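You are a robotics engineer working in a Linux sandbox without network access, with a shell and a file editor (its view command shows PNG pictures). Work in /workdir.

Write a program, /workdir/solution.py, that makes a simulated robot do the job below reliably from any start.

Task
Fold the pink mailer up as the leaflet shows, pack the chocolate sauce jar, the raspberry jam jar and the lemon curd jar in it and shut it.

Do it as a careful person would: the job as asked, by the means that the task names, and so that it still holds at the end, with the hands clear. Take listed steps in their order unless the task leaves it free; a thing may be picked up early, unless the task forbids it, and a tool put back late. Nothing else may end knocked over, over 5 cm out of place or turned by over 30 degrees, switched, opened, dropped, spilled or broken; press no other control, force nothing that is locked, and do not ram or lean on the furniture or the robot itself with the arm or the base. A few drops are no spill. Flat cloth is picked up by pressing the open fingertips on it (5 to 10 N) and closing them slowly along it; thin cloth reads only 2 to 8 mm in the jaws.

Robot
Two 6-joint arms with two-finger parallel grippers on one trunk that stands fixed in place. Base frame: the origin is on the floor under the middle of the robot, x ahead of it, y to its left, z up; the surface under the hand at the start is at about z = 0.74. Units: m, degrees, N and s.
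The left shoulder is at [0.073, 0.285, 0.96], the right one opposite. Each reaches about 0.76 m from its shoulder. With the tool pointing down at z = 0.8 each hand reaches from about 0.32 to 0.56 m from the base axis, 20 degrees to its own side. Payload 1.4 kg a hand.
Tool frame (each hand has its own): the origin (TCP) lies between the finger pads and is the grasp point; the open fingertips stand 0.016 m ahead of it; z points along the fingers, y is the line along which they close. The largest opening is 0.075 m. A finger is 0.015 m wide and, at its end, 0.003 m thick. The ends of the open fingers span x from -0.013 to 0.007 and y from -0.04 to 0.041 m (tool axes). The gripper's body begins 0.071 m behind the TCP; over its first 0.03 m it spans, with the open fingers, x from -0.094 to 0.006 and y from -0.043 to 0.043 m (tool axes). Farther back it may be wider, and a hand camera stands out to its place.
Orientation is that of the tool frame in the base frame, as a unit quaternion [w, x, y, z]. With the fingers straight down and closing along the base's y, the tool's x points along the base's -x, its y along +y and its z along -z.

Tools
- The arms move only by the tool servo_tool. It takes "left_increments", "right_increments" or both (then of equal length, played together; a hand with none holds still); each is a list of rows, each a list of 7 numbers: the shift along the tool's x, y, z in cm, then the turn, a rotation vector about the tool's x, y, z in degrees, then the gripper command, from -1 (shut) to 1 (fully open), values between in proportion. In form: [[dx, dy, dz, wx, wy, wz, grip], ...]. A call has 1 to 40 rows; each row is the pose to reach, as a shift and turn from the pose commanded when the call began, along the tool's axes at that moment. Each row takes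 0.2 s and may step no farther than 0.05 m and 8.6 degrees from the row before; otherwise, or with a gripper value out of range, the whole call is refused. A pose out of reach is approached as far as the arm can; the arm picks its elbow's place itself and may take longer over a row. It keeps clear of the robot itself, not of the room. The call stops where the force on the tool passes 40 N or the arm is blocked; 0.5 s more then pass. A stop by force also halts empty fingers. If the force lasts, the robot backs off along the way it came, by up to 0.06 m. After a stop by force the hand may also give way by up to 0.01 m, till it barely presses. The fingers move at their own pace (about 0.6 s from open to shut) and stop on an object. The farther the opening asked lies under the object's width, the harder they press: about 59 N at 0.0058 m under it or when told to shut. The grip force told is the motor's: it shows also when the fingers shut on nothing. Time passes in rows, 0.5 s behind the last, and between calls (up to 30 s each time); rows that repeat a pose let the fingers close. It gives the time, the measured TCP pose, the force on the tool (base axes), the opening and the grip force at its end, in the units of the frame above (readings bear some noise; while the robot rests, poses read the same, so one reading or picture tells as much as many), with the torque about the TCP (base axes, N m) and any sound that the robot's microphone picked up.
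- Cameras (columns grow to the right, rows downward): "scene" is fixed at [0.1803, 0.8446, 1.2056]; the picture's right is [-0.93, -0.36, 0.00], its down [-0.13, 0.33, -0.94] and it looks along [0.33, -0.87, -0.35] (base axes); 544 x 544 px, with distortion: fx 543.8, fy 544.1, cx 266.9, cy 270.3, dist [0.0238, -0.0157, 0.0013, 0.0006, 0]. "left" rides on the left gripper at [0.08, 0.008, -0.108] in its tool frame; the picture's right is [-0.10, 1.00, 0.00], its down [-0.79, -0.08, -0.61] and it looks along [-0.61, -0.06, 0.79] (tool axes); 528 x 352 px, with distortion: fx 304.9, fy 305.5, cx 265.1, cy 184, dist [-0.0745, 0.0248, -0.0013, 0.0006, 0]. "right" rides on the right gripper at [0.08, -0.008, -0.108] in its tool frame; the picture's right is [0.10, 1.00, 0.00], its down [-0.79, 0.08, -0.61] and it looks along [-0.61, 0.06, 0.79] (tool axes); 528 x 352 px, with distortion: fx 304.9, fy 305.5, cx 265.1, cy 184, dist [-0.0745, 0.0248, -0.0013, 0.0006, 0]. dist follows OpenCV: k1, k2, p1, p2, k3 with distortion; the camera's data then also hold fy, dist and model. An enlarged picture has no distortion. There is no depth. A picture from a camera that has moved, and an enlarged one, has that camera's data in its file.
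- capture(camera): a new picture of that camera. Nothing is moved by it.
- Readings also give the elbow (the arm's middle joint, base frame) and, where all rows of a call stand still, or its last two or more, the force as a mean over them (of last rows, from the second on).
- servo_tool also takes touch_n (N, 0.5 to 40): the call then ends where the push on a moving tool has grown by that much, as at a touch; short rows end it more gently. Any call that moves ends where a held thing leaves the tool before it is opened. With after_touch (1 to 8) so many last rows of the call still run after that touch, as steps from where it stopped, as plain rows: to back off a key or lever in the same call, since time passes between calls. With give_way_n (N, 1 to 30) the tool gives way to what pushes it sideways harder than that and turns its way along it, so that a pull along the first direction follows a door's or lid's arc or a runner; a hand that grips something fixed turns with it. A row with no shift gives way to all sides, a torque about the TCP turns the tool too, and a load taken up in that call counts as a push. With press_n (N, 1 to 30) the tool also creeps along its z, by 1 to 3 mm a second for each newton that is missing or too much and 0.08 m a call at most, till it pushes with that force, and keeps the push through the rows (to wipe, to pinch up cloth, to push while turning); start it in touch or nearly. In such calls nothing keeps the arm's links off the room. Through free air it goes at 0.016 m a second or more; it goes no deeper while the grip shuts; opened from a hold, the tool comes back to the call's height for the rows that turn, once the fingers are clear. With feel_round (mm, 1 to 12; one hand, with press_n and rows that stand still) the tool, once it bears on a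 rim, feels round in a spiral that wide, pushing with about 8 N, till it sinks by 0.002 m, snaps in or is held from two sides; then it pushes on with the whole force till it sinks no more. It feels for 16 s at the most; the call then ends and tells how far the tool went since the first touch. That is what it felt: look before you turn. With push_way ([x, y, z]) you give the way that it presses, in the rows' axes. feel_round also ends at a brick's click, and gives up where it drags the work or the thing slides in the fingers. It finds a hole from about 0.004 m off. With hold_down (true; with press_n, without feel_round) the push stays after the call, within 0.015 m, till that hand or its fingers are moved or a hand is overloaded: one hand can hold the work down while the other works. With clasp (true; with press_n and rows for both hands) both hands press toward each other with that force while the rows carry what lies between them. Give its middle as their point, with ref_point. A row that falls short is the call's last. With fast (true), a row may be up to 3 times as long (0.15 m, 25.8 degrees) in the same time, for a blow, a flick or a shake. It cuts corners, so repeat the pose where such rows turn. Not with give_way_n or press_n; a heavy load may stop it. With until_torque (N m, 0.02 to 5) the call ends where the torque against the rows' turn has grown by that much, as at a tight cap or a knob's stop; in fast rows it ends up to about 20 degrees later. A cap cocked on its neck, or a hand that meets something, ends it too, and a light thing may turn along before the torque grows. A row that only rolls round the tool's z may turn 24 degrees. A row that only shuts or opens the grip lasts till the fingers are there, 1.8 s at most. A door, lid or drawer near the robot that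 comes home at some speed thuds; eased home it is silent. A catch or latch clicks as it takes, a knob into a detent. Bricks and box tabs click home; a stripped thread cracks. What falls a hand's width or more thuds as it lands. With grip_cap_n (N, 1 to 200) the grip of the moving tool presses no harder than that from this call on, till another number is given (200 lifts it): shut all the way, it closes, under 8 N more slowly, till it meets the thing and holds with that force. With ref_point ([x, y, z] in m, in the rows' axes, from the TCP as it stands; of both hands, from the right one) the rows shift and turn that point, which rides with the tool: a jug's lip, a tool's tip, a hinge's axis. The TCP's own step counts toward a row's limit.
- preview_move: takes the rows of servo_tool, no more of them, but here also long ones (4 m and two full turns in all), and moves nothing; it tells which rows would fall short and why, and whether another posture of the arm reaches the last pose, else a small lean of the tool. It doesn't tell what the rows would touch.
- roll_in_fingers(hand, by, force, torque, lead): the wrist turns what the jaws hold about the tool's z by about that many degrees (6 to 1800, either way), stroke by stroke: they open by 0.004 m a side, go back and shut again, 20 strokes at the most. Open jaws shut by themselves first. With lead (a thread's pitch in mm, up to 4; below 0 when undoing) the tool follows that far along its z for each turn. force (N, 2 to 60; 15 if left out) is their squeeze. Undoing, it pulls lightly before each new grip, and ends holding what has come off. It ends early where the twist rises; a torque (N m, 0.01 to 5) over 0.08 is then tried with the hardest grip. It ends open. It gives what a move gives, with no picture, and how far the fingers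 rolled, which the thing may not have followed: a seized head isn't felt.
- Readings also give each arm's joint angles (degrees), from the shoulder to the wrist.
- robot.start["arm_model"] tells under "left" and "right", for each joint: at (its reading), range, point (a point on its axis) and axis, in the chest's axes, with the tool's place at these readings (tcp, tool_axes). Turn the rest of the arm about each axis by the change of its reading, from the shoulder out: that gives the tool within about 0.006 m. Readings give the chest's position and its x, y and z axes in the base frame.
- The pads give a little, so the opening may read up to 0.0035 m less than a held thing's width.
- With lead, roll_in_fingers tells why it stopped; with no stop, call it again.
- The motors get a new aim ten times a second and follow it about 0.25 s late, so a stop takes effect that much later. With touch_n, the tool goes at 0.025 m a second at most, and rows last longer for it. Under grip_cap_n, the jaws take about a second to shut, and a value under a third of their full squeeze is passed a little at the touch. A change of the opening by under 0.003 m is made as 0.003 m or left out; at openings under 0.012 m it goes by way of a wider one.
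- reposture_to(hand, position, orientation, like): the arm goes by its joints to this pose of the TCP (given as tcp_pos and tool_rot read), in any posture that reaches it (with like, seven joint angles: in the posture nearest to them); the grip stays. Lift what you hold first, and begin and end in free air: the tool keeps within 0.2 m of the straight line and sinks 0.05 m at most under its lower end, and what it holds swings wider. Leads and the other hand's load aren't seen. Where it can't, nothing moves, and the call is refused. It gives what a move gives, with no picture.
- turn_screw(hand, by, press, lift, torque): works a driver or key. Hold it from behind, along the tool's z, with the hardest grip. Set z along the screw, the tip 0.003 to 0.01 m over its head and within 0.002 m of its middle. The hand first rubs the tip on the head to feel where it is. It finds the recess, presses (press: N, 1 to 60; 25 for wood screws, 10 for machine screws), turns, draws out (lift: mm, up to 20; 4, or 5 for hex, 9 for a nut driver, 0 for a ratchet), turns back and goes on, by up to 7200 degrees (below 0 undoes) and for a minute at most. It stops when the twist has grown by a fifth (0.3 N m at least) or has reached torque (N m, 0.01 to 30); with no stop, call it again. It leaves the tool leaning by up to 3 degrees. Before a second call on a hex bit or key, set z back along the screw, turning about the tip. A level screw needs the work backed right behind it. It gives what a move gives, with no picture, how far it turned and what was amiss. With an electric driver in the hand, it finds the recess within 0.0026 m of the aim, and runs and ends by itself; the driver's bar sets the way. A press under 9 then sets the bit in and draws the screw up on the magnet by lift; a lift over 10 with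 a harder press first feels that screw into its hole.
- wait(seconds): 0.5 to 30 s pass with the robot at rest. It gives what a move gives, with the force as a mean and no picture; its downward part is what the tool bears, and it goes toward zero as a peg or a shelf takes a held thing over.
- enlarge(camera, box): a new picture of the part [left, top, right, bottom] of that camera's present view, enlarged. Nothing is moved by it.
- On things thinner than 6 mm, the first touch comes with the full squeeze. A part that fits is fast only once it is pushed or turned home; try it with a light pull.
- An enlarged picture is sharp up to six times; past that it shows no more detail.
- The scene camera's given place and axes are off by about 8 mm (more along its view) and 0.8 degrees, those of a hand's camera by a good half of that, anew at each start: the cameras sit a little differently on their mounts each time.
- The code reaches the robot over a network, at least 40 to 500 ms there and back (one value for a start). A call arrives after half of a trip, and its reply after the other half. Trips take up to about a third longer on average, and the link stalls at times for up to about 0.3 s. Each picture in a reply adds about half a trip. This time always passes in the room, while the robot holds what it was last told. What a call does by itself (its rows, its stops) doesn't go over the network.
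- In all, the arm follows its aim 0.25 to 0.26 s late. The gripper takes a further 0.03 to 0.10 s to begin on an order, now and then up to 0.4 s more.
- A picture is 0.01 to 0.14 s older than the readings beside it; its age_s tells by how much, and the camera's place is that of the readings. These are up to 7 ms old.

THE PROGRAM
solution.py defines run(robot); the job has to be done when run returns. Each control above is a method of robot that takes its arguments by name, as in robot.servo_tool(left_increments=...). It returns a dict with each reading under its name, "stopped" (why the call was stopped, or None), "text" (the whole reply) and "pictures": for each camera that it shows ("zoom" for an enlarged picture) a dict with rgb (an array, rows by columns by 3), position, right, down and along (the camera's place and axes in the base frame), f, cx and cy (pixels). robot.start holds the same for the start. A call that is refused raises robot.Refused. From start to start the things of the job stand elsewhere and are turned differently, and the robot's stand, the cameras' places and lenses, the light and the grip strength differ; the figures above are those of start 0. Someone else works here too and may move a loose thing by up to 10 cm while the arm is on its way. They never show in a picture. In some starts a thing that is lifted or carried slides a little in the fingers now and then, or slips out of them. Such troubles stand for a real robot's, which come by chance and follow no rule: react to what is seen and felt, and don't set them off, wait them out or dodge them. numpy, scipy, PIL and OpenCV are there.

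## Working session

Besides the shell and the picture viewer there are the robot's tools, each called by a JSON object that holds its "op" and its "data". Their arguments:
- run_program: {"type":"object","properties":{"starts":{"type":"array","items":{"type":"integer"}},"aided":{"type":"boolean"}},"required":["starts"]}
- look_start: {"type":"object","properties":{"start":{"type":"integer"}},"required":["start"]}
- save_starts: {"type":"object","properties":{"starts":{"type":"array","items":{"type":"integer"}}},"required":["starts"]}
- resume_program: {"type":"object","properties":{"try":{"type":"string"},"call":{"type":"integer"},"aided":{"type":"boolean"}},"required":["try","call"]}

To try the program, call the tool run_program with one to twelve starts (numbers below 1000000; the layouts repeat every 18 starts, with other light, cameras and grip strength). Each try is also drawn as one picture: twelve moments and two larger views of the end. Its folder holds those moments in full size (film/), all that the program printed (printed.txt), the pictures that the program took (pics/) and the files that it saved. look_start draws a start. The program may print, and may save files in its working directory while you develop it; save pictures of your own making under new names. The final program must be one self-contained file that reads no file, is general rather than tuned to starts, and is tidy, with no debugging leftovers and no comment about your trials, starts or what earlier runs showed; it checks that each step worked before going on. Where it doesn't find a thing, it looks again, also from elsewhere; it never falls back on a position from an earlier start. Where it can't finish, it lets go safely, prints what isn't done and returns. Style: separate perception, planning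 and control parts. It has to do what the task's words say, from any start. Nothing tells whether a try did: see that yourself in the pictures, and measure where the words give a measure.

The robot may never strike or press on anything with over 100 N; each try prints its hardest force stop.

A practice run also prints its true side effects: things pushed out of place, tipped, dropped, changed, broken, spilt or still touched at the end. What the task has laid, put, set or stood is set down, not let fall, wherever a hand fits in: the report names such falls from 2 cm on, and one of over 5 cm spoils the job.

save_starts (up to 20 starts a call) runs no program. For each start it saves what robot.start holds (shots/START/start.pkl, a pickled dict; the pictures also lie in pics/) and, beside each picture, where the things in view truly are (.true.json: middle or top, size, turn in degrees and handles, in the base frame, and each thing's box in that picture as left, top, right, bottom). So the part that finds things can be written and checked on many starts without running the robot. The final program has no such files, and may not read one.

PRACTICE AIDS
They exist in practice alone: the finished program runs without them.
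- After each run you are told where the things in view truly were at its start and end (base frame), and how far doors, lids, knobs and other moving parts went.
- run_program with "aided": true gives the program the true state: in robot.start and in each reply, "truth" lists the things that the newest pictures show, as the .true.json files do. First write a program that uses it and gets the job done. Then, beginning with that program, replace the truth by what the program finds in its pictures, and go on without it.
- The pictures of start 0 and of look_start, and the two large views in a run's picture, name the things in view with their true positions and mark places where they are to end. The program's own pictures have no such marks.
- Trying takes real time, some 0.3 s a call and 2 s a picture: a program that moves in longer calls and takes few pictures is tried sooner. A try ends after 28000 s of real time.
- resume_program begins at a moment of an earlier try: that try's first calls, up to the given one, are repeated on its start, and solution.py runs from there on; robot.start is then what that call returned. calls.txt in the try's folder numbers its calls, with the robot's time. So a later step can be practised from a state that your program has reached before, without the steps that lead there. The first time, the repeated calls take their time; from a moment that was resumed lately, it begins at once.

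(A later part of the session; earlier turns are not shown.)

```bash
cd /workdir && wc -l dev/*.py && cat dev/s2_see.py
```

```text
    16 dev/build.py
    74 dev/coll.py
    17 dev/data.py
    65 dev/dry.py
    16 dev/ev.py
    18 dev/evj.py
     5 dev/full.py
   113 dev/harness.py
    11 dev/mont.py
   384 dev/s1_geom.py
   357 dev/s2_see.py
   283 dev/s3_plan.py
   222 dev/s4_ctl.py
   640 dev/s5_job.py
     2 dev/sub.py
  2223 total
from s1_geom import *

# ----------------------------------------------------------------------------------------------
# Perception
# ----------------------------------------------------------------------------------------------


def sample(image, pixels):
    grid = np.atleast_3d(pixels.astype(np.float32)) if pixels.ndim == 3 else pixels.astype(np.float32)[None]
    values = cv2.remap(image, grid[..., 0], grid[..., 1], cv2.INTER_LINEAR, borderValue=0)
    return values if pixels.ndim == 3 else values[0]


def camera_pose(picture):
    axes = Rotation.from_matrix(np.c_[picture['right'], picture['down'], picture['along']]).as_matrix()
    return frame(axes, np.array(picture['position']) * 1000)


class View:
    """A hand camera's picture, prepared for finding things in it."""

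    def __init__(self, picture, camera, mount, opening):
        self.rgb, self.camera = picture['rgb'], camera
        self.focal = np.array([picture['f'], picture.get('fy', picture['f'])])
        self.centre = np.array([picture['cx'], picture['cy']])
        self.distortion = np.array(picture.get('dist', np.zeros(5)), float)
        self.smooth = image = cv2.GaussianBlur(self.rgb.astype(np.float32), (0, 0), .8) + 4
        self.red, self.blue = np.log(image[..., 0] / image[..., 1]), np.log(image[..., 2] / image[..., 1])
        self.pink = (ramp(np.minimum(self.red + 1.5 * self.blue, 2 * self.red), .02, .14) * ramp(self.red, 1.15, .95)
                     * ramp(image[..., 0], 45, 70))
        self.slope = cv2.Sobel(image, cv2.CV_32F, 1, 0) / 8, cv2.Sobel(image, cv2.CV_32F, 0, 1) / 8
        self.light = image.mean(2)
        self.clear = np.ones(self.pink.shape, np.float32)
        bar = [(x, y, z) for x in (6, -94) for y in (-62, 62) for z in (-62, -75)]
        for solid in [(FINGER + (0, opening / 2, 0)) * (1, which, 1) for which in (1, -1)] + [bar]:
            self.hide(apply(inverse(mount), solid))

    def hide(self, corners):
        """Leave out what a convex solid, given in the camera's frame, covers."""
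        corners = corners[corners[:, 2] > 10]
        if not len(corners):
            return
        hull = cv2.convexHull(self.project(corners).astype(np.int32))
        cv2.fillConvexPoly(self.clear, hull, 0)
        cv2.polylines(self.clear, [hull], True, 0, 13)

    def project(self, points):
        x, y = np.moveaxis(points[..., :2] / np.maximum(points[..., 2:], 5), -1, 0)
        k1, k2, p1, p2, k3 = self.distortion
        r = np.minimum(x * x + y * y, 2)
        return np.stack([x * k + 2 * p1 * x * y + p2 * (r + 2 * x * x),
                         y * k + p1 * (r + 2 * y * y) + 2 * p2 * x * y], -1) * self.focal + self.centre

    def pixels(self, points):
        return self.project(apply(inverse(self.camera), points))

    def card_edges(self, pixels, normals, reach):
        """Along each normal: offsets, and how much each looks like an edge with pink card behind it."""
        steps = np.arange(-reach - 3., reach + 4)
        at = pixels[:, None] + steps[None, :, None] * normals[:, None]
        gx, gy = (sample(slope, at) for slope in self.slope)
        nx, ny = normals[:, None, None, 0], normals[:, None, None, 1]
        across, along, pink = norm(gx * nx + gy * ny), norm(gx * ny - gy * nx), sample(self.pink, at)
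        before, here, after = across[:, 2:-4], across[:, 3:-3], across[:, 4:-2]
        contrast = np.maximum(here - 1.5 * along[:, 3:-3], 0) / (sample(self.light, at)[:, 3:-3] + 25)
        weight = ((here >= before) * (here > after) * pink[:, :-6] * (1 - .4 * pink[:, 5:-1])
                  * contrast ** 2 / (contrast ** 2 + .04 ** 2) * sample(self.clear, at)[:, 3:-3])
        return steps[3:-3] + np.clip((after - before) / (4 * here - 2 * before - 2 * after + 1e-6), -.5, .5), weight


class Rim:
    """The part of the card's cut edges and folded corners that a camera (posed in the mailer's frame) should see."""

    def __init__(self, view, camera, angles):
        frames, eye, to_camera = panel_frames(angles), camera[:3, 3], inverse(camera)
        facing = np.sign(((eye - frames[:, :3, 3]) * frames[:, :3, 2]).sum(1))
        flat = RIM_POINT + np.outer(np.where(RIM_NEIGHBOUR < 0, facing[RIM_PANEL], -.7), UP * CARD / 2)
        points = placed(frames, RIM_PANEL, flat)
        pixels = view.project(apply(to_camera, points))
        along, out = (view.project(apply(to_camera, placed(frames, RIM_PANEL, flat + d))) - pixels for d in (RIM_ALONG, RIM_OUT))
        length = norm(along) + 1e-9
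        normals = along[:, ::-1] * (1, -1) / length[:, None]
        outward = (normals * out).sum(1)
        keep = (apply(to_camera, points)[:, 2] > 40) & (np.abs(outward) > .12) & (sample(view.clear, pixels) > .99)
        bent = np.array([abs(angles.get(name, 0)) > 25 for name in NAMES])
        keep &= (RIM_NEIGHBOUR < 0) | bent[RIM_PANEL] & (facing[RIM_PANEL] != facing[RIM_NEIGHBOUR])
        keep[keep] = in_sight(frames, eye, points[keep], RIM_PANEL[keep])
        self.view, self.panel, self.flat, self.pixels = view, RIM_PANEL[keep], flat[keep], pixels[keep]
        self.normals, self.length = (normals * np.sign(outward)[:, None])[keep], np.minimum(length, 1.5)[keep]

    def matches(self, sigma):
        """Offsets of nearby picture edges from each rim point, and their weights."""
        if not len(self.panel):
            return np.zeros((0, 1)), np.zeros((0, 1))
        offsets, weights = self.view.card_edges(self.pixels, self.normals, int(2.5 * sigma + 1))
        return offsets, weights * np.exp(-.5 * (offsets / sigma) ** 2)

    def support(self, sigma=1.5):
        return self.matches(sigma)[1].max(1)

    def agreement(self, names=NAMES):
        """Share of the named panels' visible rim that lies on a picture edge."""
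        weight = self.length * np.isin(self.panel, [NAMES.index(name) for name in names])
        return (weight * ramp(self.support(), .1, .3)).sum() / (weight.sum() + 5)

    def motion(self, camera, frames):
        moved = self.view.project(apply(inverse(camera), placed(frames, self.panel, self.flat)))
        return ((moved - self.pixels) * self.normals).sum(1)


def align(views, model, spread, sigmas=(7, 5, 3.5, 2.5, 1.7, 1.2, 1, 1)):
    """Fit x, of prior 0 +- spread, so that model(x) = (cameras, angles) lays the rim on the pictures' edges."""
    x, prior = np.zeros(len(spread)), np.diag(1 / np.square(spread, dtype=float))
    for sigma in sigmas:
        information, pull = prior.copy(), -prior @ x
        cameras, angles = model(x)
        varied = [(c, panel_frames(a)) for c, a in map(model, x + .05 * np.eye(len(x)))]
        for k, view in enumerate(views):
            rim = Rim(view, cameras[k], angles)
            offsets, weights = rim.matches(sigma)
            total = weights.sum(1)
            weight = rim.length * total / (total + .25) / (2 * sigma) ** 2
            slope = np.array([rim.motion(c[k], frames) / .05 for c, frames in varied])
            information += (slope * weight) @ slope.T
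            pull += slope @ (weight * (weights * offsets).sum(1) / (total + 1e-9))
        x += np.linalg.solve(information, pull)
    return x, information


def locate_camera(view, mailer):
    """Pose of a camera in the mailer's frame from one picture of it, when its reading is degrees off."""
    camera = inverse(mailer.pose) @ view.camera
    rim = Rim(view, camera, mailer.angles)
    if len(rim.panel) < 60:
        return None
    weights = view.card_edges(rim.pixels, rim.normals, 70)[1].astype(np.float32)
    weights = cv2.blur(cv2.dilate(weights, np.ones((1, 5))), (5, 1)) * rim.length[:, None]
    slope = np.array([rim.motion(nudge(camera, np.r_[0, 0, 0, e * .1]), panel_frames(mailer.angles)) / .1 for e in np.eye(3)])
    wide = np.arange(-9, 9.1, .5)
    turns = np.stack(np.meshgrid(wide, wide, np.arange(-7.5, 7.6, 1.5)), -1).reshape(-1, 3)
    columns = np.clip(np.round(turns @ slope).astype(int) + 70, 0, 140)
    camera = nudge(camera, np.r_[0, 0, 0, turns[weights[np.arange(len(weights)), columns].sum(1).argmax()]])
    x, information = align([view], lambda x: ([nudge(camera, x)], mailer.angles), [20, 20, 20, 5, 5, 5], (7, 7, 5, 5, 3.5, 2.5, 1.7, 1.2, 1, 1))
    camera = nudge(camera, x)
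    return (camera, information) if Rim(view, camera, mailer.angles).agreement() > .7 else None


def search_mailer(views, angles, centre, span):
    """Coarse search for the place (x, y, yaw) at which the card's shape covers the pink in the pictures."""
    frames = panel_frames(angles)
    inside = placed(frames, FACE_PANEL[::3], FACE_POINT[::3])
    halo = RIM_POINT[::6] + 14 * RIM_OUT[::6]
    free = panel_at(halo[:, :2]) < 0
    halo = placed(frames, RIM_PANEL[::6][free], halo[free])
    halo = halo[halo[:, 2] < 8]
    points, signs = np.r_[inside, halo], np.r_[np.ones(len(inside)), -np.ones(len(halo))]
    evidence = [cv2.blur(view.clear * (2 * view.pink - 1), (5, 5)) for view in views]
    best, span = np.array(centre, float), np.array(span, float)
    for step in (np.array([16, 16, 7.]), np.array([5, 5, 2.])):
        xs, ys, yaws = (c + np.arange(-(s // d), s // d + 1) * d for c, s, d in zip(best, span, step))
        shifts = np.stack(np.meshgrid(xs, ys, [0.]), -1).reshape(-1, 1, 3)
        found = []
        for yaw in yaws:
            world = apply(on_table(0, 0, yaw), points) + shifts
            score = sum(sample(e, view.pixels(world)) for e, view in zip(evidence, views)) @ signs
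            found.append((score.max(), *shifts[score.argmax(), 0, :2], yaw))
        best, span = np.array(max(found)[1:]), step * 1.3
    return best


class Fit:
    """A state of the mailer, the cameras' poses in its frame, and how well they explain the views."""

    def __init__(self, views, mailer, cameras=None, sigma=1.5):
        self.views, self.mailer = views, mailer
        self.cameras = cameras or [inverse(mailer.pose) @ view.camera for view in views]
        outline = placed(panel_frames(mailer.angles), OUTLINE_PANEL, OUTLINE_POINT)
        edges, rim_length, pink, area = 0, 0, 0, 0
        for view, camera in zip(views, self.cameras):
            rim = Rim(view, camera, mailer.angles)
            edges, rim_length = edges + rim.length @ ramp(rim.support(sigma), .05, .35), rim_length + rim.length.sum()
            pixels, shape = np.round(view.project(apply(inverse(camera), outline))).astype(np.int32), np.zeros(view.pink.shape, np.uint8)
            for number in range(len(NAMES)):
                cv2.fillPoly(shape, [pixels[OUTLINE_PANEL == number]], 1)
            seen = shape * view.clear
            pink, area = pink + (seen * view.pink).sum(), area + seen.sum()
        self.agreement, self.cover = edges / (rim_length + 20), pink / (area + 500)
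        self.score = edges - .4 * rim_length + (2 * pink - area) / 50

    @property
    def sound(self):
        return self.agreement > .6 and self.cover > .85

    def refined(self, loose, spread=(12, 12, 5)):
        """With the place, the cameras and the creases in `loose` (name -> degrees of doubt) laid on the edges."""
        start, n = self.mailer, 3 + len(loose)

        def believed(x):
            return Mailer(start.place + x[:3], {**start.angles, **{name: start.angles[name] + d for name, d in zip(loose, x[3:n])}})

        def model(x):
            m = believed(x)
            return [inverse(m.pose) @ nudge(view.camera, x[n + 6 * k:]) for k, view in enumerate(self.views)], m.angles
        x, _ = align(self.views, model, [*spread, *loose.values(), *[1, 1, 1, .25, .25, .25] * len(self.views)])
        return Fit(self.views, believed(x), model(x)[0])

    def scanned(self, names):
        """With the named creases at the angles, of all that they can take, that score best."""
        mailer = self.mailer
        for group, (low, high) in CREASE_RANGES.items():
            if group[0] in names:
                states = [mailer] + [mailer.but(dict.fromkeys(group, a) | ({'base': a * (a < 28)} if 'back' in group else {}))
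                                     for a in np.arange(low, high, 6. / len(group))]
                mailer = max(states, key=lambda state: Fit(self.views, state, self.cameras, 3.5).score)
        return Fit(self.views, mailer, self.cameras)


CREASE_RANGES = {('front',): (0, 100), ('back',): (0, 100), ('lid',): (-42, 95), ('tuck',): (0, 110)} | {
    tuple(part(side, name) for name in group): limits for side in BOTH for group, limits in (
        (['outer wall'], (0, 95)), (['wall top', 'inner wall'], (0, 92)), (['front ear'], (-12, 120)), (['back ear'], (-12, 120)),
        (['wing'], (0, 120)))}


def recognise(views, mailer, doubts):
    """The state that best explains the views, from a guess in which the creases in `doubts` may be far off."""
    def polish(fit):
        angles = fit.mailer.angles
        return fit.refined({name: 6 if name in doubts else 3 for name in NAMES if angles[name] or name in doubts})

    def better(*fits):
        return max(fits, key=lambda fit: fit.score)
    best = polish(Fit(views, mailer))
    for names, span in ((doubts, (32, 32, 14)), (NAMES, (130, 130, 42)), (NAMES, (32, 32, 14))):
        if not best.sound or best.agreement < .8:
            guess = mailer if names is doubts else best.mailer
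            best = better(best, polish(Fit(views, guess.at(search_mailer(views, guess.angles, guess.place, span)))))
        scanned = best.scanned(names)
        if scanned.mailer is not best.mailer:
            best = better(best, polish(scanned))
        if best.sound:
            break
    return best


def jar_tint(view, name):
    """How much each pixel looks like the jar (None: like anything but the table), by its colour beside the table's."""
    wood = (view.clear > .5) & (view.blue < -.25) & (view.blue > -.6) & (view.red > .12)
    table = np.median(np.dstack([view.red, view.blue, view.light])[wood], axis=0) if wood.sum() > 3000 else (.25, -.38, 130)
    red, blue = view.red - table[0], view.blue - table[1]
    if name is None:
        return ramp(np.hypot(1.5 * red + .4 * blue, .8 * blue), .1, .22)
    if 'lemon' in name:
        return ramp(-blue - red, .25, .6) * ramp(red, -.4, -.3)
    if 'raspberry' in name:
        return ramp(red, .45, .75) * ramp(blue, .15, .3)
    return ramp(red + blue, .1, .2) * ramp(blue, .3, .22) * ramp(red, .02, .08) * ramp(red, .45, .35) * ramp(view.light / table[2], 1.2, .9)


def lid_fit(view, tint, near, height):
    """The place by `near` at which the far edge of a jar's lid lies best on the picture, and how well."""
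    ways = np.c_[polar(np.arange(0, 360, 12)).T, np.zeros(30)]
    away = np.r_[near, height] - view.camera[:3, 3]
    ways = ways[ways @ away > -.25 * norm(away[:2]) - .05 * norm(away)]
    centres = np.array(block(near[0] + np.arange(-18, 19.), near[1] + np.arange(-18, 19.), [height]))[:, None]
    edge = view.pixels(centres + LID_RADIUS * ways)
    out = view.pixels(centres + (LID_RADIUS + 1) * ways) - edge
    inner, outer = (edge + by * out / norm(out)[..., None] for by in (-1.6, 1.6))
    colour = np.dstack([view.red, view.blue, .5 * np.log(view.light)])
    step = norm(sample(colour, inner) - sample(colour, outer))
    seen = sample(view.clear, outer)
    score = (step / (step + .12) * (1 - .7 * sample(tint, outer)) * (.6 + .4 * sample(tint, inner)) * seen).sum(1) / (seen.sum(1) + 3)
    return score.max(), centres[score.argmax(), 0, :2]


def find_jar(views, name, centre=(450, 0), span=(300, 620), sure=.35, floor=TABLE):
    """Where the jar stands, within `span` of the centre; None if no view shows it."""
    height, cell = floor + LID_HEIGHT, 3.
    grid = np.stack(np.meshgrid(*(c + np.arange(-s - 36, s + 37, cell) for c, s in zip(centre, span)), [height]), -1)[:, :, 0]
    radius = cell * np.hypot(*np.mgrid[-12:13, -12:13])
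    disc, ring = radius < 20, (radius > 29) & (radius < 36)
    found = [(0, None)]
    for view in views:
        tint = jar_tint(view, name)
        near = norm(grid - view.camera[:3, 3]) < 3 * (view.camera[2, 3] - height)
        plan = sample(tint * view.clear, view.pixels(grid)) * near * (apply(inverse(view.camera), grid)[..., 2] > 40)
        blobs = cv2.filter2D(plan.astype(np.float32), -1, disc / disc.sum() - ring / ring.sum())[12:-12, 12:-12]
        for _ in range(2):
            row, column = np.unravel_index(blobs.argmax(), blobs.shape)
            if blobs[row, column] > .08:
                score, place = lid_fit(view, tint, grid[row + 12, column + 12, :2], height)
                found.append((score * min(.5 + blobs[row, column], 1), place))
            cv2.circle(blobs, (int(column), int(row)), 14, 0, -1)
    score, place = max(found, key=lambda f: f[0])
    note('   jar', name, '%.2f' % score, place)
    return place if score > sure else None


def fit_mount(views, mount):
    """How a camera sits off its nominal mount, from the silhouette of the open fingers; with its information."""
    image = cv2.GaussianBlur(np.mean([view.rgb[..., 0] for view in views], 0).astype(np.float32), (0, 0), .7)
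    points, ways, hands = [], [], []
    for which in (1, -1):
        for line in FINGER_SILHOUETTE:
            for a, b in zip(np.array(line[:-1]) * (1, which, 1), np.array(line[1:]) * (1, which, 1)):
                for share in np.linspace(.2, .85, int(np.clip(norm(b - a) / 3, 3, 10))):
                    points.append(a + (b - a) * share), ways.append((b - a) / norm(b - a)), hands.append(which)
    points, ways = np.array(points), np.array(ways)

    def pixels(x, points=points):
        return views[0].project(apply(inverse(nudge(mount, x)), points))
    x, prior = np.zeros(6), np.diag(1 / np.square([3, 3, 5.5, .45, .45, .45]))
    along = pixels(x, points + ways) - pixels(x)
    normals = along[:, ::-1] * (-1, 1) * (np.array(hands) / norm(along))[:, None]

    def contrast(x):
        return np.clip(sample(image, pixels(x) + 3 * normals) - sample(image, pixels(x) - 3 * normals), -60, 60).sum()
    x = max((np.array([a, b, c, 0, 0, 0.]) for a in range(-11, 12) for b in range(-11, 12) for c in (-10, 0, 10)), key=contrast)
    for reach in (7, 6, 5, 4, 3, 3, 2, 2):
        steps = np.arange(-reach, reach + .01, .25)
        at = pixels(x)[:, None] + steps[None, :, None] * normals[:, None]
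        rise = np.maximum(sample(image, at + .5 * normals[:, None]) - sample(image, at - .5 * normals[:, None]), 0)
        offset = (rise ** 2 * steps).sum(1) / ((rise ** 2).sum(1) + 1e-6)
        weight = 2 * (rise.max(1) > 6) / (1 + (3 * offset / reach) ** 2)
        slope = np.array([((pixels(x + .01 * e) - pixels(x)) * normals).sum(1) / .01 for e in np.eye(6)])
        information = prior + (slope * weight) @ slope.T
        x = x + np.linalg.solve(information, slope @ (weight * offset) - prior @ x)
    return x, information


def whitener(information, floor):
    return np.linalg.cholesky(np.linalg.inv(np.linalg.inv(information) + np.diag(np.square(floor)))).T


def solve_calibration(sightings, mounts, mount_fits, mailer):
    """Joint offsets and camera mounts of both arms, and the place of the blank that they looked at.

    A sighting is (side, joint angles, camera pose in the mailer's frame, its information).
    """
    weights = [whitener(s[3], [.7, .7, .7, .15, .15, .15]) for s in sightings]
    mount_weights = {side: whitener(fit[1], [.5, .5, .5, .05, .05, .05]) for side, fit in mount_fits.items()}

    def unpack(x):
        return x[:3], {LEFT: x[3:9], RIGHT: x[9:15]}, {LEFT: x[15:21], RIGHT: x[21:27]}

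    def errors(x):
        shift, offsets, tilts = unpack(x)
        to_mailer = inverse(on_table(*(mailer.place + shift)))
        return [weight @ difference(camera, to_mailer @ nudge(arm_chain(side, angles + offsets[side])[0] @ mounts[side], tilts[side]))
                for (side, angles, camera, _), weight in zip(sightings, weights)]

    def residuals(x):
        tilts = unpack(x)[2]
        return np.concatenate([*errors(x), x[3:15] / 1.6, *(mount_weights[s] @ (tilts[s] - mount_fits[s][0]) for s in tilts)])
    x = least_squares(residuals, np.r_[np.zeros(15), mount_fits[LEFT][0], mount_fits[RIGHT][0]], max_nfev=6).x
    shift, offsets, tilts = unpack(x)
    return offsets, {side: nudge(mounts[side], tilts[side]) for side in tilts}, Mailer(mailer.place + shift), norm(np.array(errors(x)))
```

```bash
cd /workdir && cat dev/s5_job.py
```

```text
from s4_ctl import *

# ----------------------------------------------------------------------------------------------
# The job
# ----------------------------------------------------------------------------------------------
JARS = ('raspberry jam jar', 'chocolate sauce jar', 'lemon curd jar')
def cheat(*a): pass                                                                     # DEV
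def checkpoint(*a): pass                                                                # DEV


class Unfinished(Exception):
    """A step failed however often it was tried."""


class Job:
    def __init__(self, robot):
        self.rig, self.mailer = Rig(robot), None
        self.jars, self.packed = {}, {}         # name -> place on the table; name -> place in the mailer's frame
        self.carried = None                     # name of the jar in hand, and the pose it was taken at
        self.doubts = set()                     # creases that were worked on since the last survey
        self.touched = self.startled = False
        self.onlookers = set()

    # ---- Moving about ----

    def things(self, but=None):
        """Points all over what stands on the table."""
        jars = [jar_cloud(place) for name, place in self.jars.items() if name != but]
        return np.concatenate([self.mailer.cloud() if self.mailer else np.zeros((0, 3)), *jars])

    def travel(self, paths, floor=0):
        """Go over everything on the table; a hand that has only been looking gets out of the way."""
        paths, self.onlookers = {side: MIDDLE.hand(side, *REST) for side in self.onlookers} | paths, set()
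        self.rig.travel(paths, Skyline(self.things(), floor))

    def approach(self, paths, floor=0):
        """Travel to just short of the card; before the first touch after a survey, see that it still lies there."""
        self.travel(paths, floor)
        if not self.touched:
            self.touched = True
            self.rig.move({side: self.rig.arms[side].goal for side in paths})
            fit = Fit(self.without_jars([self.rig.look(side) for side in paths]), self.mailer).refined({}, (4, 4, 1.5))
            note('   glance %.2f %.2f %.0f' % (fit.agreement, fit.cover, fit.score), fit.mailer.place - self.mailer.place)
            moved = fit.agreement < .4 or fit.cover < .7 or norm(fit.mailer.place - self.mailer.place) > 8
            self.startled = moved and not self.startled
            if self.startled:
                raise Trouble('the mailer seems to have been moved')

    def rest(self, *sides):
        self.travel({side: MIDDLE.hand(side, *REST) for side in sides}, 150)

    def look_from(self, stand, spots, sides=BOTH, floor=100):
        views = []
        for spot in spots:
            self.travel({side: Goal(stand.hand(side, *spot), OPENING) for side in sides}, floor)
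            self.rig.move({side: self.rig.arms[side].goal for side in sides})
            views += [self.rig.look(side) for side in sides]
        self.onlookers = set(sides)
        return views

    # ---- Looking ----

    def calibrate(self, views):
        """Find the blank, and from views of it the errors of both arms' joints and cameras; tells if they agree."""
        arms = self.rig.arms
        self.mailer = Mailer(search_mailer(views, {}, (380, 0, -90), (190, 260, 63)))
        self.rest(*BOTH)
        stand, shots, mount_fits = Mailer(np.clip(self.mailer.place, (320, -60, -90), (370, 60, -90))), [], {}
        for side, arm in arms.items():
            for spot in CALIBRATION_VIEWS:
                shots.append((side, *self.look_from(stand, [spot], [side], 90), arm.angles - arm.offset))
            mount_fits[side] = fit_mount([view for s, view, _ in shots if s == side], arm.nominal_mount)
            self.rest(side)
        for _ in range(2):
            sightings = [(side, angles, *found) for side, view, angles in shots if (found := locate_camera(view, self.mailer))]
            if min(sum(s[0] == side for s in sightings) for side in BOTH) < 2:
                return False
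            offsets, mounts, self.mailer, errors = solve_calibration(
                sightings, {side: arm.nominal_mount for side, arm in arms.items()}, mount_fits, self.mailer)
            note('calibration', errors, self.mailer.place)
            for side, view, angles in shots:
                view.camera = arm_chain(side, angles + offsets[side])[0] @ mounts[side]
        if len(errors) < 9 or errors.max() > 5:
            return False
        for side, arm in arms.items():
            arm.offset, arm.mount = offsets[side], mounts[side]
        cheat(self, 'frame')                                                            # DEV
        return True

    def find_blank(self):
        views = [self.rig.look(side, self.rig.robot.start) for side in BOTH]
        for spots in (OVERVIEWS[:1], OVERVIEWS[:2], OVERVIEWS):
            if self.calibrate(views + self.look_from(MIDDLE, spots, floor=200)):
                return
            views = []
        raise Unfinished('finding the mailer')

    def without_jars(self, views):
        for place in [*self.jars.values(), *(apply(self.mailer.pose, (*spot, 0))[:2] for spot in self.packed.values())]:
            for view in views:
                view.hide(apply(inverse(view.camera), jar_cloud(place)))
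        return views

    def survey(self):
        """Look where the mailer lies and how its creases stand."""
        for spots in (LOOKOUTS, OVERVIEWS[:2], LOOKOUTS):
            views = self.look_from(lookout(self.mailer), spots)
            fit = recognise(self.without_jars(views), self.mailer, self.doubts)
            note('   survey %.2f %.2f' % (fit.agreement, fit.cover))
            self.mailer = fit.mailer
            if fit.sound and spots is LOOKOUTS:
                self.doubts, self.touched = set(), False
                cheat(self, 'mailer')                                                   # DEV
                return
        raise Unfinished('finding the mailer')

    def in_box(self, place):
        return self.locked(LEFT) and (np.abs(self.mailer.local(LEFT, (*place, TABLE))[:2]) < (82, 42)).all()

    def saw_jar(self, name, place):
        if self.in_box(place):
            self.packed[name] = self.mailer.local(LEFT, (*place, TABLE))[:2]
            self.jars.pop(name, None)
        else:
            self.jars[name] = place

    def find_jars(self):
        """Look for every jar that is not packed."""
        views, missing = [], [name for name in JARS if name not in self.packed]
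        for spots in JAR_LOOKOUTS:
            views += self.look_from(MIDDLE, spots) if missing else []
            for name in list(missing):
                if (place := find_jar(views, name)) is not None:
                    self.saw_jar(name, place)
                    missing.remove(name)
        if missing:
            raise Unfinished('finding the ' + ' and the '.join(missing))

    def check_packing(self):
        """Look into the box for the jars that should be in it, and around it for the others."""
        views = self.look_from(lookout(self.mailer), [INSIDE_VIEW])
        due = [name for name in JARS if name not in self.jars or self.in_box(self.jars[name])]
        self.survey()
        self.packed = {}
        for name in due:
            place = find_jar(views, name, self.mailer.place[:2], (100, 100), .3, TABLE + CARD)
            if place is not None and self.in_box(place):
                self.saw_jar(name, place)
        self.find_jars()

    def expect(self, angles):
        self.mailer = self.mailer.but(angles)
        self.doubts |= set(angles)

    # ---- Taking hold of the card ----

    def hold(self, side, how):
        spot, jaw, force = how
        pose = self.mailer.hand(side, *spot, HEEL)
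        self.approach({side: Goal(shifted(pose, 70 * UP), jaw)}, 80)
        self.rig.press({side: pose}, force, jaw)
        rep(side, 'hold')

    def pinch(self, side, pose, jaw, what):
        rig = self.rig
        self.approach({side: Goal(backed(pose, 60), jaw)}, 80)
        rig.reach({side: pose}, step=20, within=2.5)
        rig.grip(side, 0, 60)
        rep(side, 'pinched ' + what)
        if not 1.2 < rig.arms[side].opening < 5:
            raise Trouble(f'the {what} is not in the fingers')

    def pinch_front(self, side, x=-65, pitch=25):
        angle = self.mailer.angles['front']
        self.pinch(side, front_pinch(side, self.mailer, x, (angle + max(angle, 88)) / 2, pitch=pitch).pose, 40, 'front wall')

    def hold_front(self, side, down=6):
        self.pinch_front(side)
        self.rig.move({side: front_pinch(side, self.mailer, -65, 90, 32, 25, down)}, swing=5, hold=1)
        self.expect({'front': 90})

    def hold_ears(self, side):
        rig, m = self.rig, self.mailer
        back = min(m.angles['back'], 75)
        self.approach({side: ear_press(side, m, back, rise=60)})
        rig.reach({side: ear_press(side, m, back, rise=12)}, step=20, within=2)
        self.expect({'front': 90, 'back': 90})
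        rig.move({side: [ear_press(side, m, back), ear_press(side, m, back, 5)]}, step=5, hold=1)
        rep(side, 'on ears', at=(-19, 0, 0))
        for angle in stations(back + 8, 92, 9):
            rig.follow(side, ear_press(side, m, angle, 6), .4, step=8, grip_cap_n=15, hold=1)
            rep(side, 'ears %d' % angle, at=(-19, 0, 0))
        rig.move({side: ear_press(side, m, 92, 12)}, step=8, hold=1)
        rep(side, 'ears held', at=(-19, 0, 0))

    def hold_tuck(self, side):
        m = self.mailer
        lid = m.angles['lid']
        tuck = max(m.angles['tuck'], 4 - lid)
        offset = m.vector(side, (0, .45 * (tuck - m.angles['tuck']), 0))
        self.pinch(side, shifted(tuck_pinch(side, m, lid, tuck).pose, offset), 60, 'tuck')
        self.expect({'lid': -20, 'tuck': max(tuck, 24)})
        self.rig.move({side: tuck_pinch(side, m, -20, max(tuck, 24), 0, 5)}, hold=1)

    # ---- Moving the mailer ----

    def bring(self, station, within=(18, 25, 7)):
        self.ensure('moving the mailer', lambda: (np.abs(self.mailer.place - station.place) < within).all(),
                    lambda: self.move_mailer(station.place), tries=7)

    def move_mailer(self, place, x=-55):
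        """Drag the flat blank; take the tray by its front wall, unless that is too near the robot."""
        if self.angle('front') < 60:
            return self.drag(place, BOTH, ON_BLANK, 5)
        ends = self.mailer, self.mailer.at(place)
        room, side = max((min(ease(s, front_pinch(s, m, x, 88).pose, 40) for m in ends), s) for s in BOTH)
        if room < 8 and self.mailer.place[0] < place[0] - 40 and not self.packed:
            return self.drag(np.r_[place[:2], self.mailer.place[2]], [side], IN_TRAY, 8)
        self.pinch_front(side, x, 18)
        self.slide(place, side, x)
        self.rig.let_go(side)

    def drag(self, place, sides, spots, force):
        rig, way = self.rig, place - self.mailer.place
        place = self.mailer.place + way / np.ceil((norm(way[:2]) + 3.5 * abs(way[2])) / 200)
        ways = {side: drag_poses(side, self.mailer, place, spots) for side in sides}
        self.approach({side: Goal(shifted(ways[side][0], 50 * UP), 0) for side in sides}, 80)
        rig.press({side: ways[side][0] for side in sides}, force)
        self.mailer = self.mailer.at(place)
        for k in (1, 2, 3, 4, 5, 5):
            goals = {}
            for side in sides:
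                way = (ways[side][k] - rig.arms[side].pose)[:3, 3] * (1, 1, 0)
                rig.arms[side].learn(.5)
                goals[side] = Goal(ways[side][k], force=force * (.4 * way / max(norm(way), 4) - UP))
            rig.move(goals, step=12)
        rig.lift_off(*sides, by=80)

    def slide(self, place, side, x):
        stops = [self.mailer.at(p) for p in np.linspace(self.mailer.place, place, 5)]
        self.mailer = stops[-1]
        self.rig.reach({side: [front_pinch(side, m, x, 88) for m in stops]}, step=12, swing=4, within=2)

    # ---- Front and back walls ----

    def flip_front(self, side=RIGHT):
        """Lift the flat front wall by its edge with one pad while the other fingertip stands in its crease."""
        self.bring(SLANTED, (9, 12, 4))
        rig, arm, m = self.rig, self.rig.arms[side], self.mailer
        self.expect({'front': sprung(112)})

        def stance(*how, **more):
            return flip_goal(side, m, *how, **more)
        wide, lifted = 74, m.angles['front'] > 20
        self.approach({side: stance(-2.5, wide, wide, rise=90)})
        rig.reach({side: stance(-2.5, wide, wide, rise=8)}, step=20)
        rig.move({side: stance(-2.5, wide, wide, rise=-2)}, step=5)
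        for _ in range(6):
            press, jaw = 14 if lifted else 20, 43
            rig.move({side: stance(-2.5, wide, wide, press, 0, .35)}, step=12, swing=5, hold=1)
            rig.move({side: [stance(-2.5, 69, j, press, 4, .7) for j in np.linspace(wide - 4, jaw, 7)]}, grip_cap_n=10, hold=2)
            if lifted:
                rig.grip(side, jaw := 0, 14)
            rep(side, 'closed', at=finger_tip(1, arm.opening))
            grasp = arm.opening + 2
            if grasp > jaw + 10:
                rig.move({side: [stance(roll, grasp, jaw, *lookup({15: (press, 4), 38: (12, -1), 65: (10, -2.5)}, roll))
                                 for roll in np.linspace(2, 52, 6)]}, swing=6, grip_cap_n=15)
                lifted |= arm.opening > jaw + 4
                rep(side, 'rolled', at=finger_tip(1, arm.opening))
            if arm.opening < (20 if jaw else 42):
                break
            rig.move({side: [stance(18, grasp, jaw, 12), stance(18, wide - 2, wide - 2, 12)]}, swing=5, hold=1)
        else:
            raise Trouble('the front wall would not lift')
        rig.move({side: front_pinch(side, m, 25, 90, 5, down=8)}, grip_cap_n=60, hold=2)
        rep(side, 'pinched')
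        rig.move({side: [front_pinch(side, m, 25, angle, 5, down=down) for angle, down in ((112, 7), (90, 5), (62, 0))]}, swing=5)
        rig.let_go(side, 24)

    def fold_front(self, side=RIGHT):
        rig, m = self.rig, self.mailer
        self.pinch_front(side, 25, 18)
        self.expect({'front': sprung(145)} | {part(s, 'front ear'): -6 for s in BOTH})
        rig.move({side: [front_pinch(side, m, 25, angle, down=6) for angle in stations(m.angles['front'], 120, 15)]}, swing=6)
        for angle in (135, 150):
            rig.move({side: front_pinch(side, m, 25, angle, down=7)}, swing=5, hold=1)
            rep(side, 'overbent')
        rig.move({side: [front_pinch(side, m, 25, angle, down=down) for angle, down in ((130, 5), (105, 3), (88, 1))]}, swing=6)
        rig.let_go(side)

    def break_back(self, side=RIGHT, x=-55):
        """Break the back crease by lifting the base while the back wall is held down."""
        rig = self.rig
        self.pinch_front(side, x, 18)
        self.slide(CREASING.place, side, x)
        m = self.mailer
        self.hold(-side, ON_BACK_WALL)
        self.expect({'back': 15})

        def lifted(angle, force=0):
            goal = front_pinch(side, m.but({'base': angle}), x, 86)
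< truncated lines 303-328 >
...lead=16):
        """Push one panel over to the top angle with the shut fingers."""
        rig, m = self.rig, self.mailer
        rest, way = m.angle(side, name), np.sign(top)
        first = push_goal(side, m, name, rest - way * lead).pose
        self.travel({side: Goal(backed(first, 70), 0)})
        rig.reach({side: first}, step=20, within=2.5)
        self.expect({named(side, name): sprung(top)})
        if 'ear' in name:
            m = m.but({name.split()[0]: 74})
        rig.sweep(side, [push_goal(side, m, name, a, ramp(way * (a - rest), -10, 20)) for a in stations(rest + way * 5, top, 19)],
                  [push_goal(side, m, name, a) for a in stations(top - way * 10, sprung(top) - way * lead, 15)])
        rig.withdraw(side)

    def fold_ears(self, side):
        self.bring(HOME)
        self.hold(-side, ON_FLAP)
        for name in ('back ear', 'front ear'):
            if self.mailer.angle(side, name) < 82:
                self.bend(side, name, 172)
        self.expect({'front': 74, 'back': 62})
        self.rig.withdraw(-side)

    def raise_flap(self, side):
        """Tilt the mailer by its front wall, get a finger under the side flap and crease it."""
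        self.bring(HOME)
        rig, m = self.rig, self.mailer
        self.pinch_front(-side)
        held = front_pinch(-side, m, -65, 89, 32, 25)
        above, beside, under = hook_path(side, m, side_goal(side, m, 14), 8)
        self.travel({side: above}, 100)
        rig.reach({-side: [held, shifted(held.pose, 45 * UP)], side: beside}, step=15, within=2.5)
        rig.reach({side: under}, step=15, within=3)
        self.expect({'front': 85, part(side, 'outer wall'): 45})
        rig.move({-side: [held, Goal(held.pose, 0, -5 * UP, held.at)], side: side_goal(side, m, 22)}, step=10, hold=1)
        rig.sweep(side, [side_goal(side, m, a, 1) for a in stations(35, 117, 16)], [side_goal(side, m, a) for a in (100, 84, 66, 50)])
        rig.move({side: shifted(rig.arms[side].goal.pose, m.vector(side, (-25, 0, 50)))})
        rig.let_go(-side)

    def roll_wall(self, side):
        """Fold the side flap up, over the ears and down inside, and press its tabs home."""
        self.bring(LOCKING, (14, 25, 7))
        rig, arm = self.rig, self.rig.arms[side]
        first = not self.locked(-side)
        (self.hold_ears if first else self.hold_front)(-side)
        m = self.mailer
        outer, *curl = (m.angle(side, name) for name in SIDE_CREASES)
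        stroke, upright, onward = (wall_prop, 94, 215) if sum(curl) > 45 else (side_goal, 117, 130)
        path = hook_path(side, m, stroke(side, m, max(outer - 15, 14)), 8)
        self.travel({side: path[0]})
        rig.reach({side: path[1:]}, within=3)
        self.expect({part(side, name): 90 for name in SIDE_CREASES})
        rig.sweep(side, [stroke(side, m, a, 1) for a in stations(max(outer, 30), upright, 16)])
        for fold in stations(onward, 250, 12):
            rig.follow(side, side_goal(side, m, fold, 2 * (fold < 205)), .5, step=10, grip_cap_n=15)
            rep(side, 'roll %d' % fold, 2, at=finger_tip(-1, arm.opening))
        self.seat_wall(side)
        rig.grip(side, OPENING)
        rig.lift_off(side, by=75)
        (rig.lift_off if first else rig.let_go)(-side)

    def seat_wall(self, side):
        """With the palm on the doubled wall, nip it ever narrower till its tabs find the slots; then press them home."""
        rig, arm, m = self.rig, self.rig.arms[side], self.mailer
        arm.trim, clicks = np.zeros(6), rig.clicks
        rig.move({side: wall_clamp(side, m, 30, 17, 40)}, step=4, swing=3)
        for press in (8, 10, 6):
            rig.move({side: wall_clamp(side, m, 30, 23)}, step=4, swing=3, hold=1)
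            rep(side, 'tilted', at=HEEL)
            rig.nip(side, stations(18, 14, 1.4))
            rep(side, 'narrow', at=HEEL)
            if arm.opening > 24:
                raise Trouble('the inner wall is jammed')
            rig.move({side: [wall_clamp(side, m, None, 15), wall_clamp(side, m, None, 15, down=press)]}, step=4, hold=1)
            rep(side, 'palm', at=HEEL)
            for jaws in np.array_split(stations(14, 7, .55), 3):
                if rig.clicks < clicks + 2:
                    rig.nip(side, jaws)
                    rep(side, 'nipped', at=HEEL)
            rig.grip(side, 19)
            rig.move({side: wall_clamp(side, m, 19, 13, down=15)}, step=4, hold=2)
            rep(side, 'home', at=HEEL)
            if rig.clicks >= clicks + 2:
                return
        raise Trouble('the tabs did not click')

    def locked(self, side):
        return sum(self.angle(name, side) for name in SIDE_CREASES) > 255

    # ---- Jars ----

    def take_jar(self, name, pitches):
        rig, place = self.rig, self.jars[name]
        side = jar_side(place)
        pose, _ = jar_grasp(side, place, self.things(name), pitches)
        self.travel({side: Goal(shifted(pose, 70 * UP), OPENING)}, 60)
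        rig.move({side: rig.arms[side].goal})
        seen = find_jar([rig.look(side)], name, place, (24, 24), .22)
        if seen is None or norm(seen - place) > 25:
            raise Trouble(f'the {name} has been moved')
        pose = shifted(pose, (*(seen - place), 0))
        rig.reach({side: pose}, step=15, within=2.5)
        rig.grip(side, 0, 30)
        rep(side, 'took ' + name, at=(0, 0, 0))
        if not 37 < rig.arms[side].opening < 47:
            raise Trouble(f'the {name} is not in the fingers')
        rig.arms[side].laden, self.carried = True, (name, pose)
        del self.jars[name]
        rig.move({side: shifted(pose, 15 * UP)}, step=10)
        return side, pose

    def set_jar(self, side, pose, jaw=OPENING):
        """Lower the jar in hand until it stands, and let go of it."""
        rig, arm = self.rig, self.rig.arms[side]
        rig.move({side: shifted(pose, 18 * UP)}, step=15, hold=1)
        rig.settle([side], 1.5)
        hanging = arm.load[2]
        for rise in (10, 4, -3):
            rig.move({side: shifted(pose, rise * UP)}, step=4, hold=1)
            rep(side, 'lowered', at=(0, 0, 0))
            if arm.load[2] > hanging + 7:
                break
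        arm.laden, self.jars[self.carried[0]] = False, pose[:2, 3]
        rig.grip(side, jaw)
        rig.move({side: shifted(pose, 75 * UP)}, step=12)

    def parking(self, name):
        return parking_spot(self.jars[name], [place for key, place in self.jars.items() if key != name], needed_room(self.mailer))

    def in_the_way(self):
        room = needed_room(self.mailer)
        return [name for name, place in self.jars.items() if room.query(place)[0] < JAR_RADIUS + 22 and norm(self.parking(name) - place) > 15]

    def park_jar(self, name):
        spot = self.parking(name)
        side, pose = self.take_jar(name, ASLANT)
        pose, _ = jar_grasp(side, spot, self.things(), [pitch_of(pose)])
        self.travel({side: shifted(pose, 18 * UP)}, 10)
        self.set_jar(side, pose)

    def pack_jar(self, name, slot):
        if not handy(self.jars[name]):
            return self.park_jar(name)
        self.bring(HOME)
        rig, m = self.rig, self.mailer
        side, pose = self.take_jar(name, UPRIGHT)
        slot = free_slot(slot, self.packed.values())
        pose = m.hand(side, (-side * slot[0], slot[1], GRIP_HEIGHT + CARD), 0, pitch_of(pose), at=(0, 0, 0))
        self.travel({side: shifted(pose, m.vector(side, (-165 + side * slot[0], -10, 15)))}, 10)
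        rig.move({side: [shifted(pose, m.vector(side, (-155 + side * slot[0], -5, 85))), shifted(pose, 85 * UP)]}, step=25)
        rig.settle([side], 2)
        self.set_jar(side, pose, 54)

    # ---- Lid ----

    def lean_lid(self, side=LEFT):
        self.bring(HOME)
        self.hold_front(-side, 8)
        self.bend(side, 'lid', -52, 12)
        self.rig.let_go(-side)

    def fold_wing(self, side):
        self.bring(HOME)
        self.hold_tuck(-side)
        self.bend(side, 'wing', 174, 18)
        self.rig.let_go(-side)

    def fold_tuck(self, side=LEFT, top=100):
        self.bring(HOME)
        rig, m = self.rig, self.mailer
        self.hold_tuck(side)
        self.expect({'tuck': sprung(top)})
        for tuck in stations(45, top, 20):
            rig.follow(side, tuck_pinch(side, m, -24, tuck, 0, 3), .5, swing=6)
        rep(side, 'tuck')
        rig.arms[side].trim = np.zeros(6)
        rig.move({side: [tuck_pinch(side, m, -20, tuck) for tuck in stations(top - 10, sprung(top), 15)]}, swing=6)
        rig.let_go(side)

    def shut(self, side=LEFT, top=122, low=46):
        """Lower the lid, curl the tuck in behind the front wall and press the lid down."""
        self.bring(HOME, (14, 25, 6))
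        rig, arm, m = self.rig, self.rig.arms[side], self.mailer
        lid, tuck = m.angles['lid'], m.angles['tuck']
        first = straddle(side, m, lid - 2, tuck - 5, wide=OPENING).pose
        self.approach({side: Goal(shifted(first, 30 * UP), OPENING)})
        rig.reach({side: first}, step=15, within=2.5)
        self.expect({'lid': low, 'tuck': 70})
        for angle in stations(min(lid + 8, low), low, 12):
            rig.follow(side, straddle(side, m, angle, np.interp(angle, (lid, lid + 30), (tuck, 70)), 0, 2.5, OPENING), .5, step=10)
        rep(side, 'lowered', at=finger_tip(-1, arm.opening))
        self.travel({-side: Goal(backstop(-side, m, 72, 70), OPENING)})
        rig.reach({-side: [backstop(-side, m, 72, 10), backstop(-side, m, 58, 8)]}, step=15, within=2)
        rig.press({-side: backstop(-side, m, 58, 0)}, 14, OPENING)
        arm.trim = np.zeros(6)
        for angle in stations(80, top, 11):
            rig.follow(side, straddle(side, m, low + 2, angle, np.interp(angle, (70, 105), (1, 4)), 3), .6, step=10, grip_cap_n=25, hold=1)
            rep(side, 'tuck %d' % angle, 2, at=finger_tip(-1, arm.opening))
        for angle in (56, 62, 68):
            rig.follow(side, straddle(side, m, angle, top - 4, 3, 4), .5, step=10, hold=1)
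            rep(side, 'lid %d' % angle, at=finger_tip(-1, arm.opening))
        self.expect({'lid': 90, 'tuck': 90})
        for step in ((71, 30, 42, 4), (73, 16, 42, 4), (75, 4, 48, 4), (82, -4, 58, 5), (90, -6, 62, 7), (92, -6, 62, 12)):
            rig.follow(side, lid_press(side, m, *step), .3, step=8, hold=1)
            rep(side, 'press %d' % step[0], 2, at=finger_tip(1, arm.opening))
        rig.lift_off(side)
        rig.lift_off(-side, by=90)

    # ---- Sequence ----

    def put_back(self, side):
        """Set the jar in hand down where it was taken or, failing that, where the hand is."""
        pose = self.carried[1]
        try:
            self.travel({side: shifted(pose, 18 * UP)}, 10)
        except Trouble:
            pose = self.rig.arms[side].pose
            pose = shifted(pose, UP * (TABLE + GRIP_HEIGHT - pose[2, 3]))
        if self.rig.arms[side].laden:
            self.set_jar(side, pose)

    def release(self):
        """Let go of everything gently and draw both hands back."""
        rig = self.rig
        for side, arm in rig.arms.items():
            try:
                arm.trim = np.zeros(6)
                if arm.laden:
                    self.put_back(side)
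                rig.move({side: Goal(arm.pose, min(arm.opening + 22, OPENING))}, step=8, hold=2)
                if self.mailer and Skyline(self.mailer.cloud(), 60).lack(side, arm.pose, arm.opening) > 0:
                    rig.withdraw(side)
            except Trouble as trouble:
                note('release', trouble)
                print(f'letting go: {trouble}')

    def attempt(self, what, act):
        try:
            act()
            return True
        except Trouble as trouble:
            print(f'{what}: {trouble}')
            note('TROUBLE', trouble)
            self.release()
            return False

    def look(self, how):
        if not any(self.attempt('looking', how) for _ in range(3)):
            raise Unfinished('looking at the work')

    def ensure(self, what, done, act, look=None, tries=4):
        """Act, and look at the outcome, until it is done."""
        while not done():
            if not tries:
                raise Unfinished(what)
            tries -= 1
            note('--', what, tries)
            self.attempt(what, act)
            self.look(look or self.survey)
            checkpoint(self, what)

    def angle(self, name, side=LEFT):
        return self.mailer.angle(side, name)

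    def prepare(self):
        self.look(self.find_blank)
        self.look(self.find_jars)
        checkpoint(self, 'calibrated')
        self.ensure('making room', lambda: not self.in_the_way(), lambda: self.park_jar(self.in_the_way()[0]), self.find_jars, 7)
        self.look(self.survey)

    def fold_walls(self):
        self.ensure('lifting the front wall', lambda: self.angle('front') > 45, self.flip_front)
        self.ensure('folding the front wall', lambda: self.angle('front') > 76, self.fold_front)
        self.ensure('folding the back wall', lambda: self.angle('back') > 66, self.fold_back)

    def turn_in_ears(self):
        for side in (RIGHT, LEFT):
            self.ensure('folding the ' + part(side, 'ears'), lambda: min(self.angle(n, side) for n in ('front ear', 'back ear')) > 82,
                        lambda: self.fold_ears(side))

    def fold_sides(self):
        for side in (LEFT, RIGHT):
            self.ensure('raising the ' + part(side, 'outer wall'), lambda: self.angle('outer wall', side) > 28, lambda: self.raise_flap(side))
        for side in (RIGHT, LEFT):
            self.ensure('locking the ' + part(side, 'inner wall'), lambda: self.locked(side), lambda: self.roll_wall(side))

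    def pack(self):
        self.ensure('opening the lid', lambda: self.angle('lid') < -12, self.lean_lid)
        self.look(self.find_jars)
        for name, slot in zip(sorted(JARS, key=lambda name: -self.jars[name][1]), SLOTS):
            self.ensure('packing the ' + name, lambda: name in self.packed, lambda: self.pack_jar(name, slot), self.check_packing, 6)

    def close(self):
        for side in BOTH:
            self.ensure('folding the ' + part(side, 'wing'), lambda: self.angle('wing', side) > 84, lambda: self.fold_wing(side))
        self.ensure('folding the tuck', lambda: self.angle('tuck') > 42, self.fold_tuck)
        self.ensure('shutting the lid', lambda: self.angle('lid') > 85, self.shut)


def run(robot):
    job = Job(robot)
    stages = {'finding the things': job.prepare, 'the front and back walls': job.fold_walls, 'the ears': job.turn_in_ears,
              'the side walls': job.fold_sides, 'packing the jars': job.pack, 'shutting the lid': job.close}
    try:
        for name in list(stages):
            stages[name]()
            del stages[name]
    except Unfinished as step:
        print(f'Gave up on {step}. Not done: {", ".join(stages)}.')
    else:
        print('The mailer is folded, packed and shut.')
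    job.attempt('drawing the hands back', lambda: job.rest(*BOTH))
```

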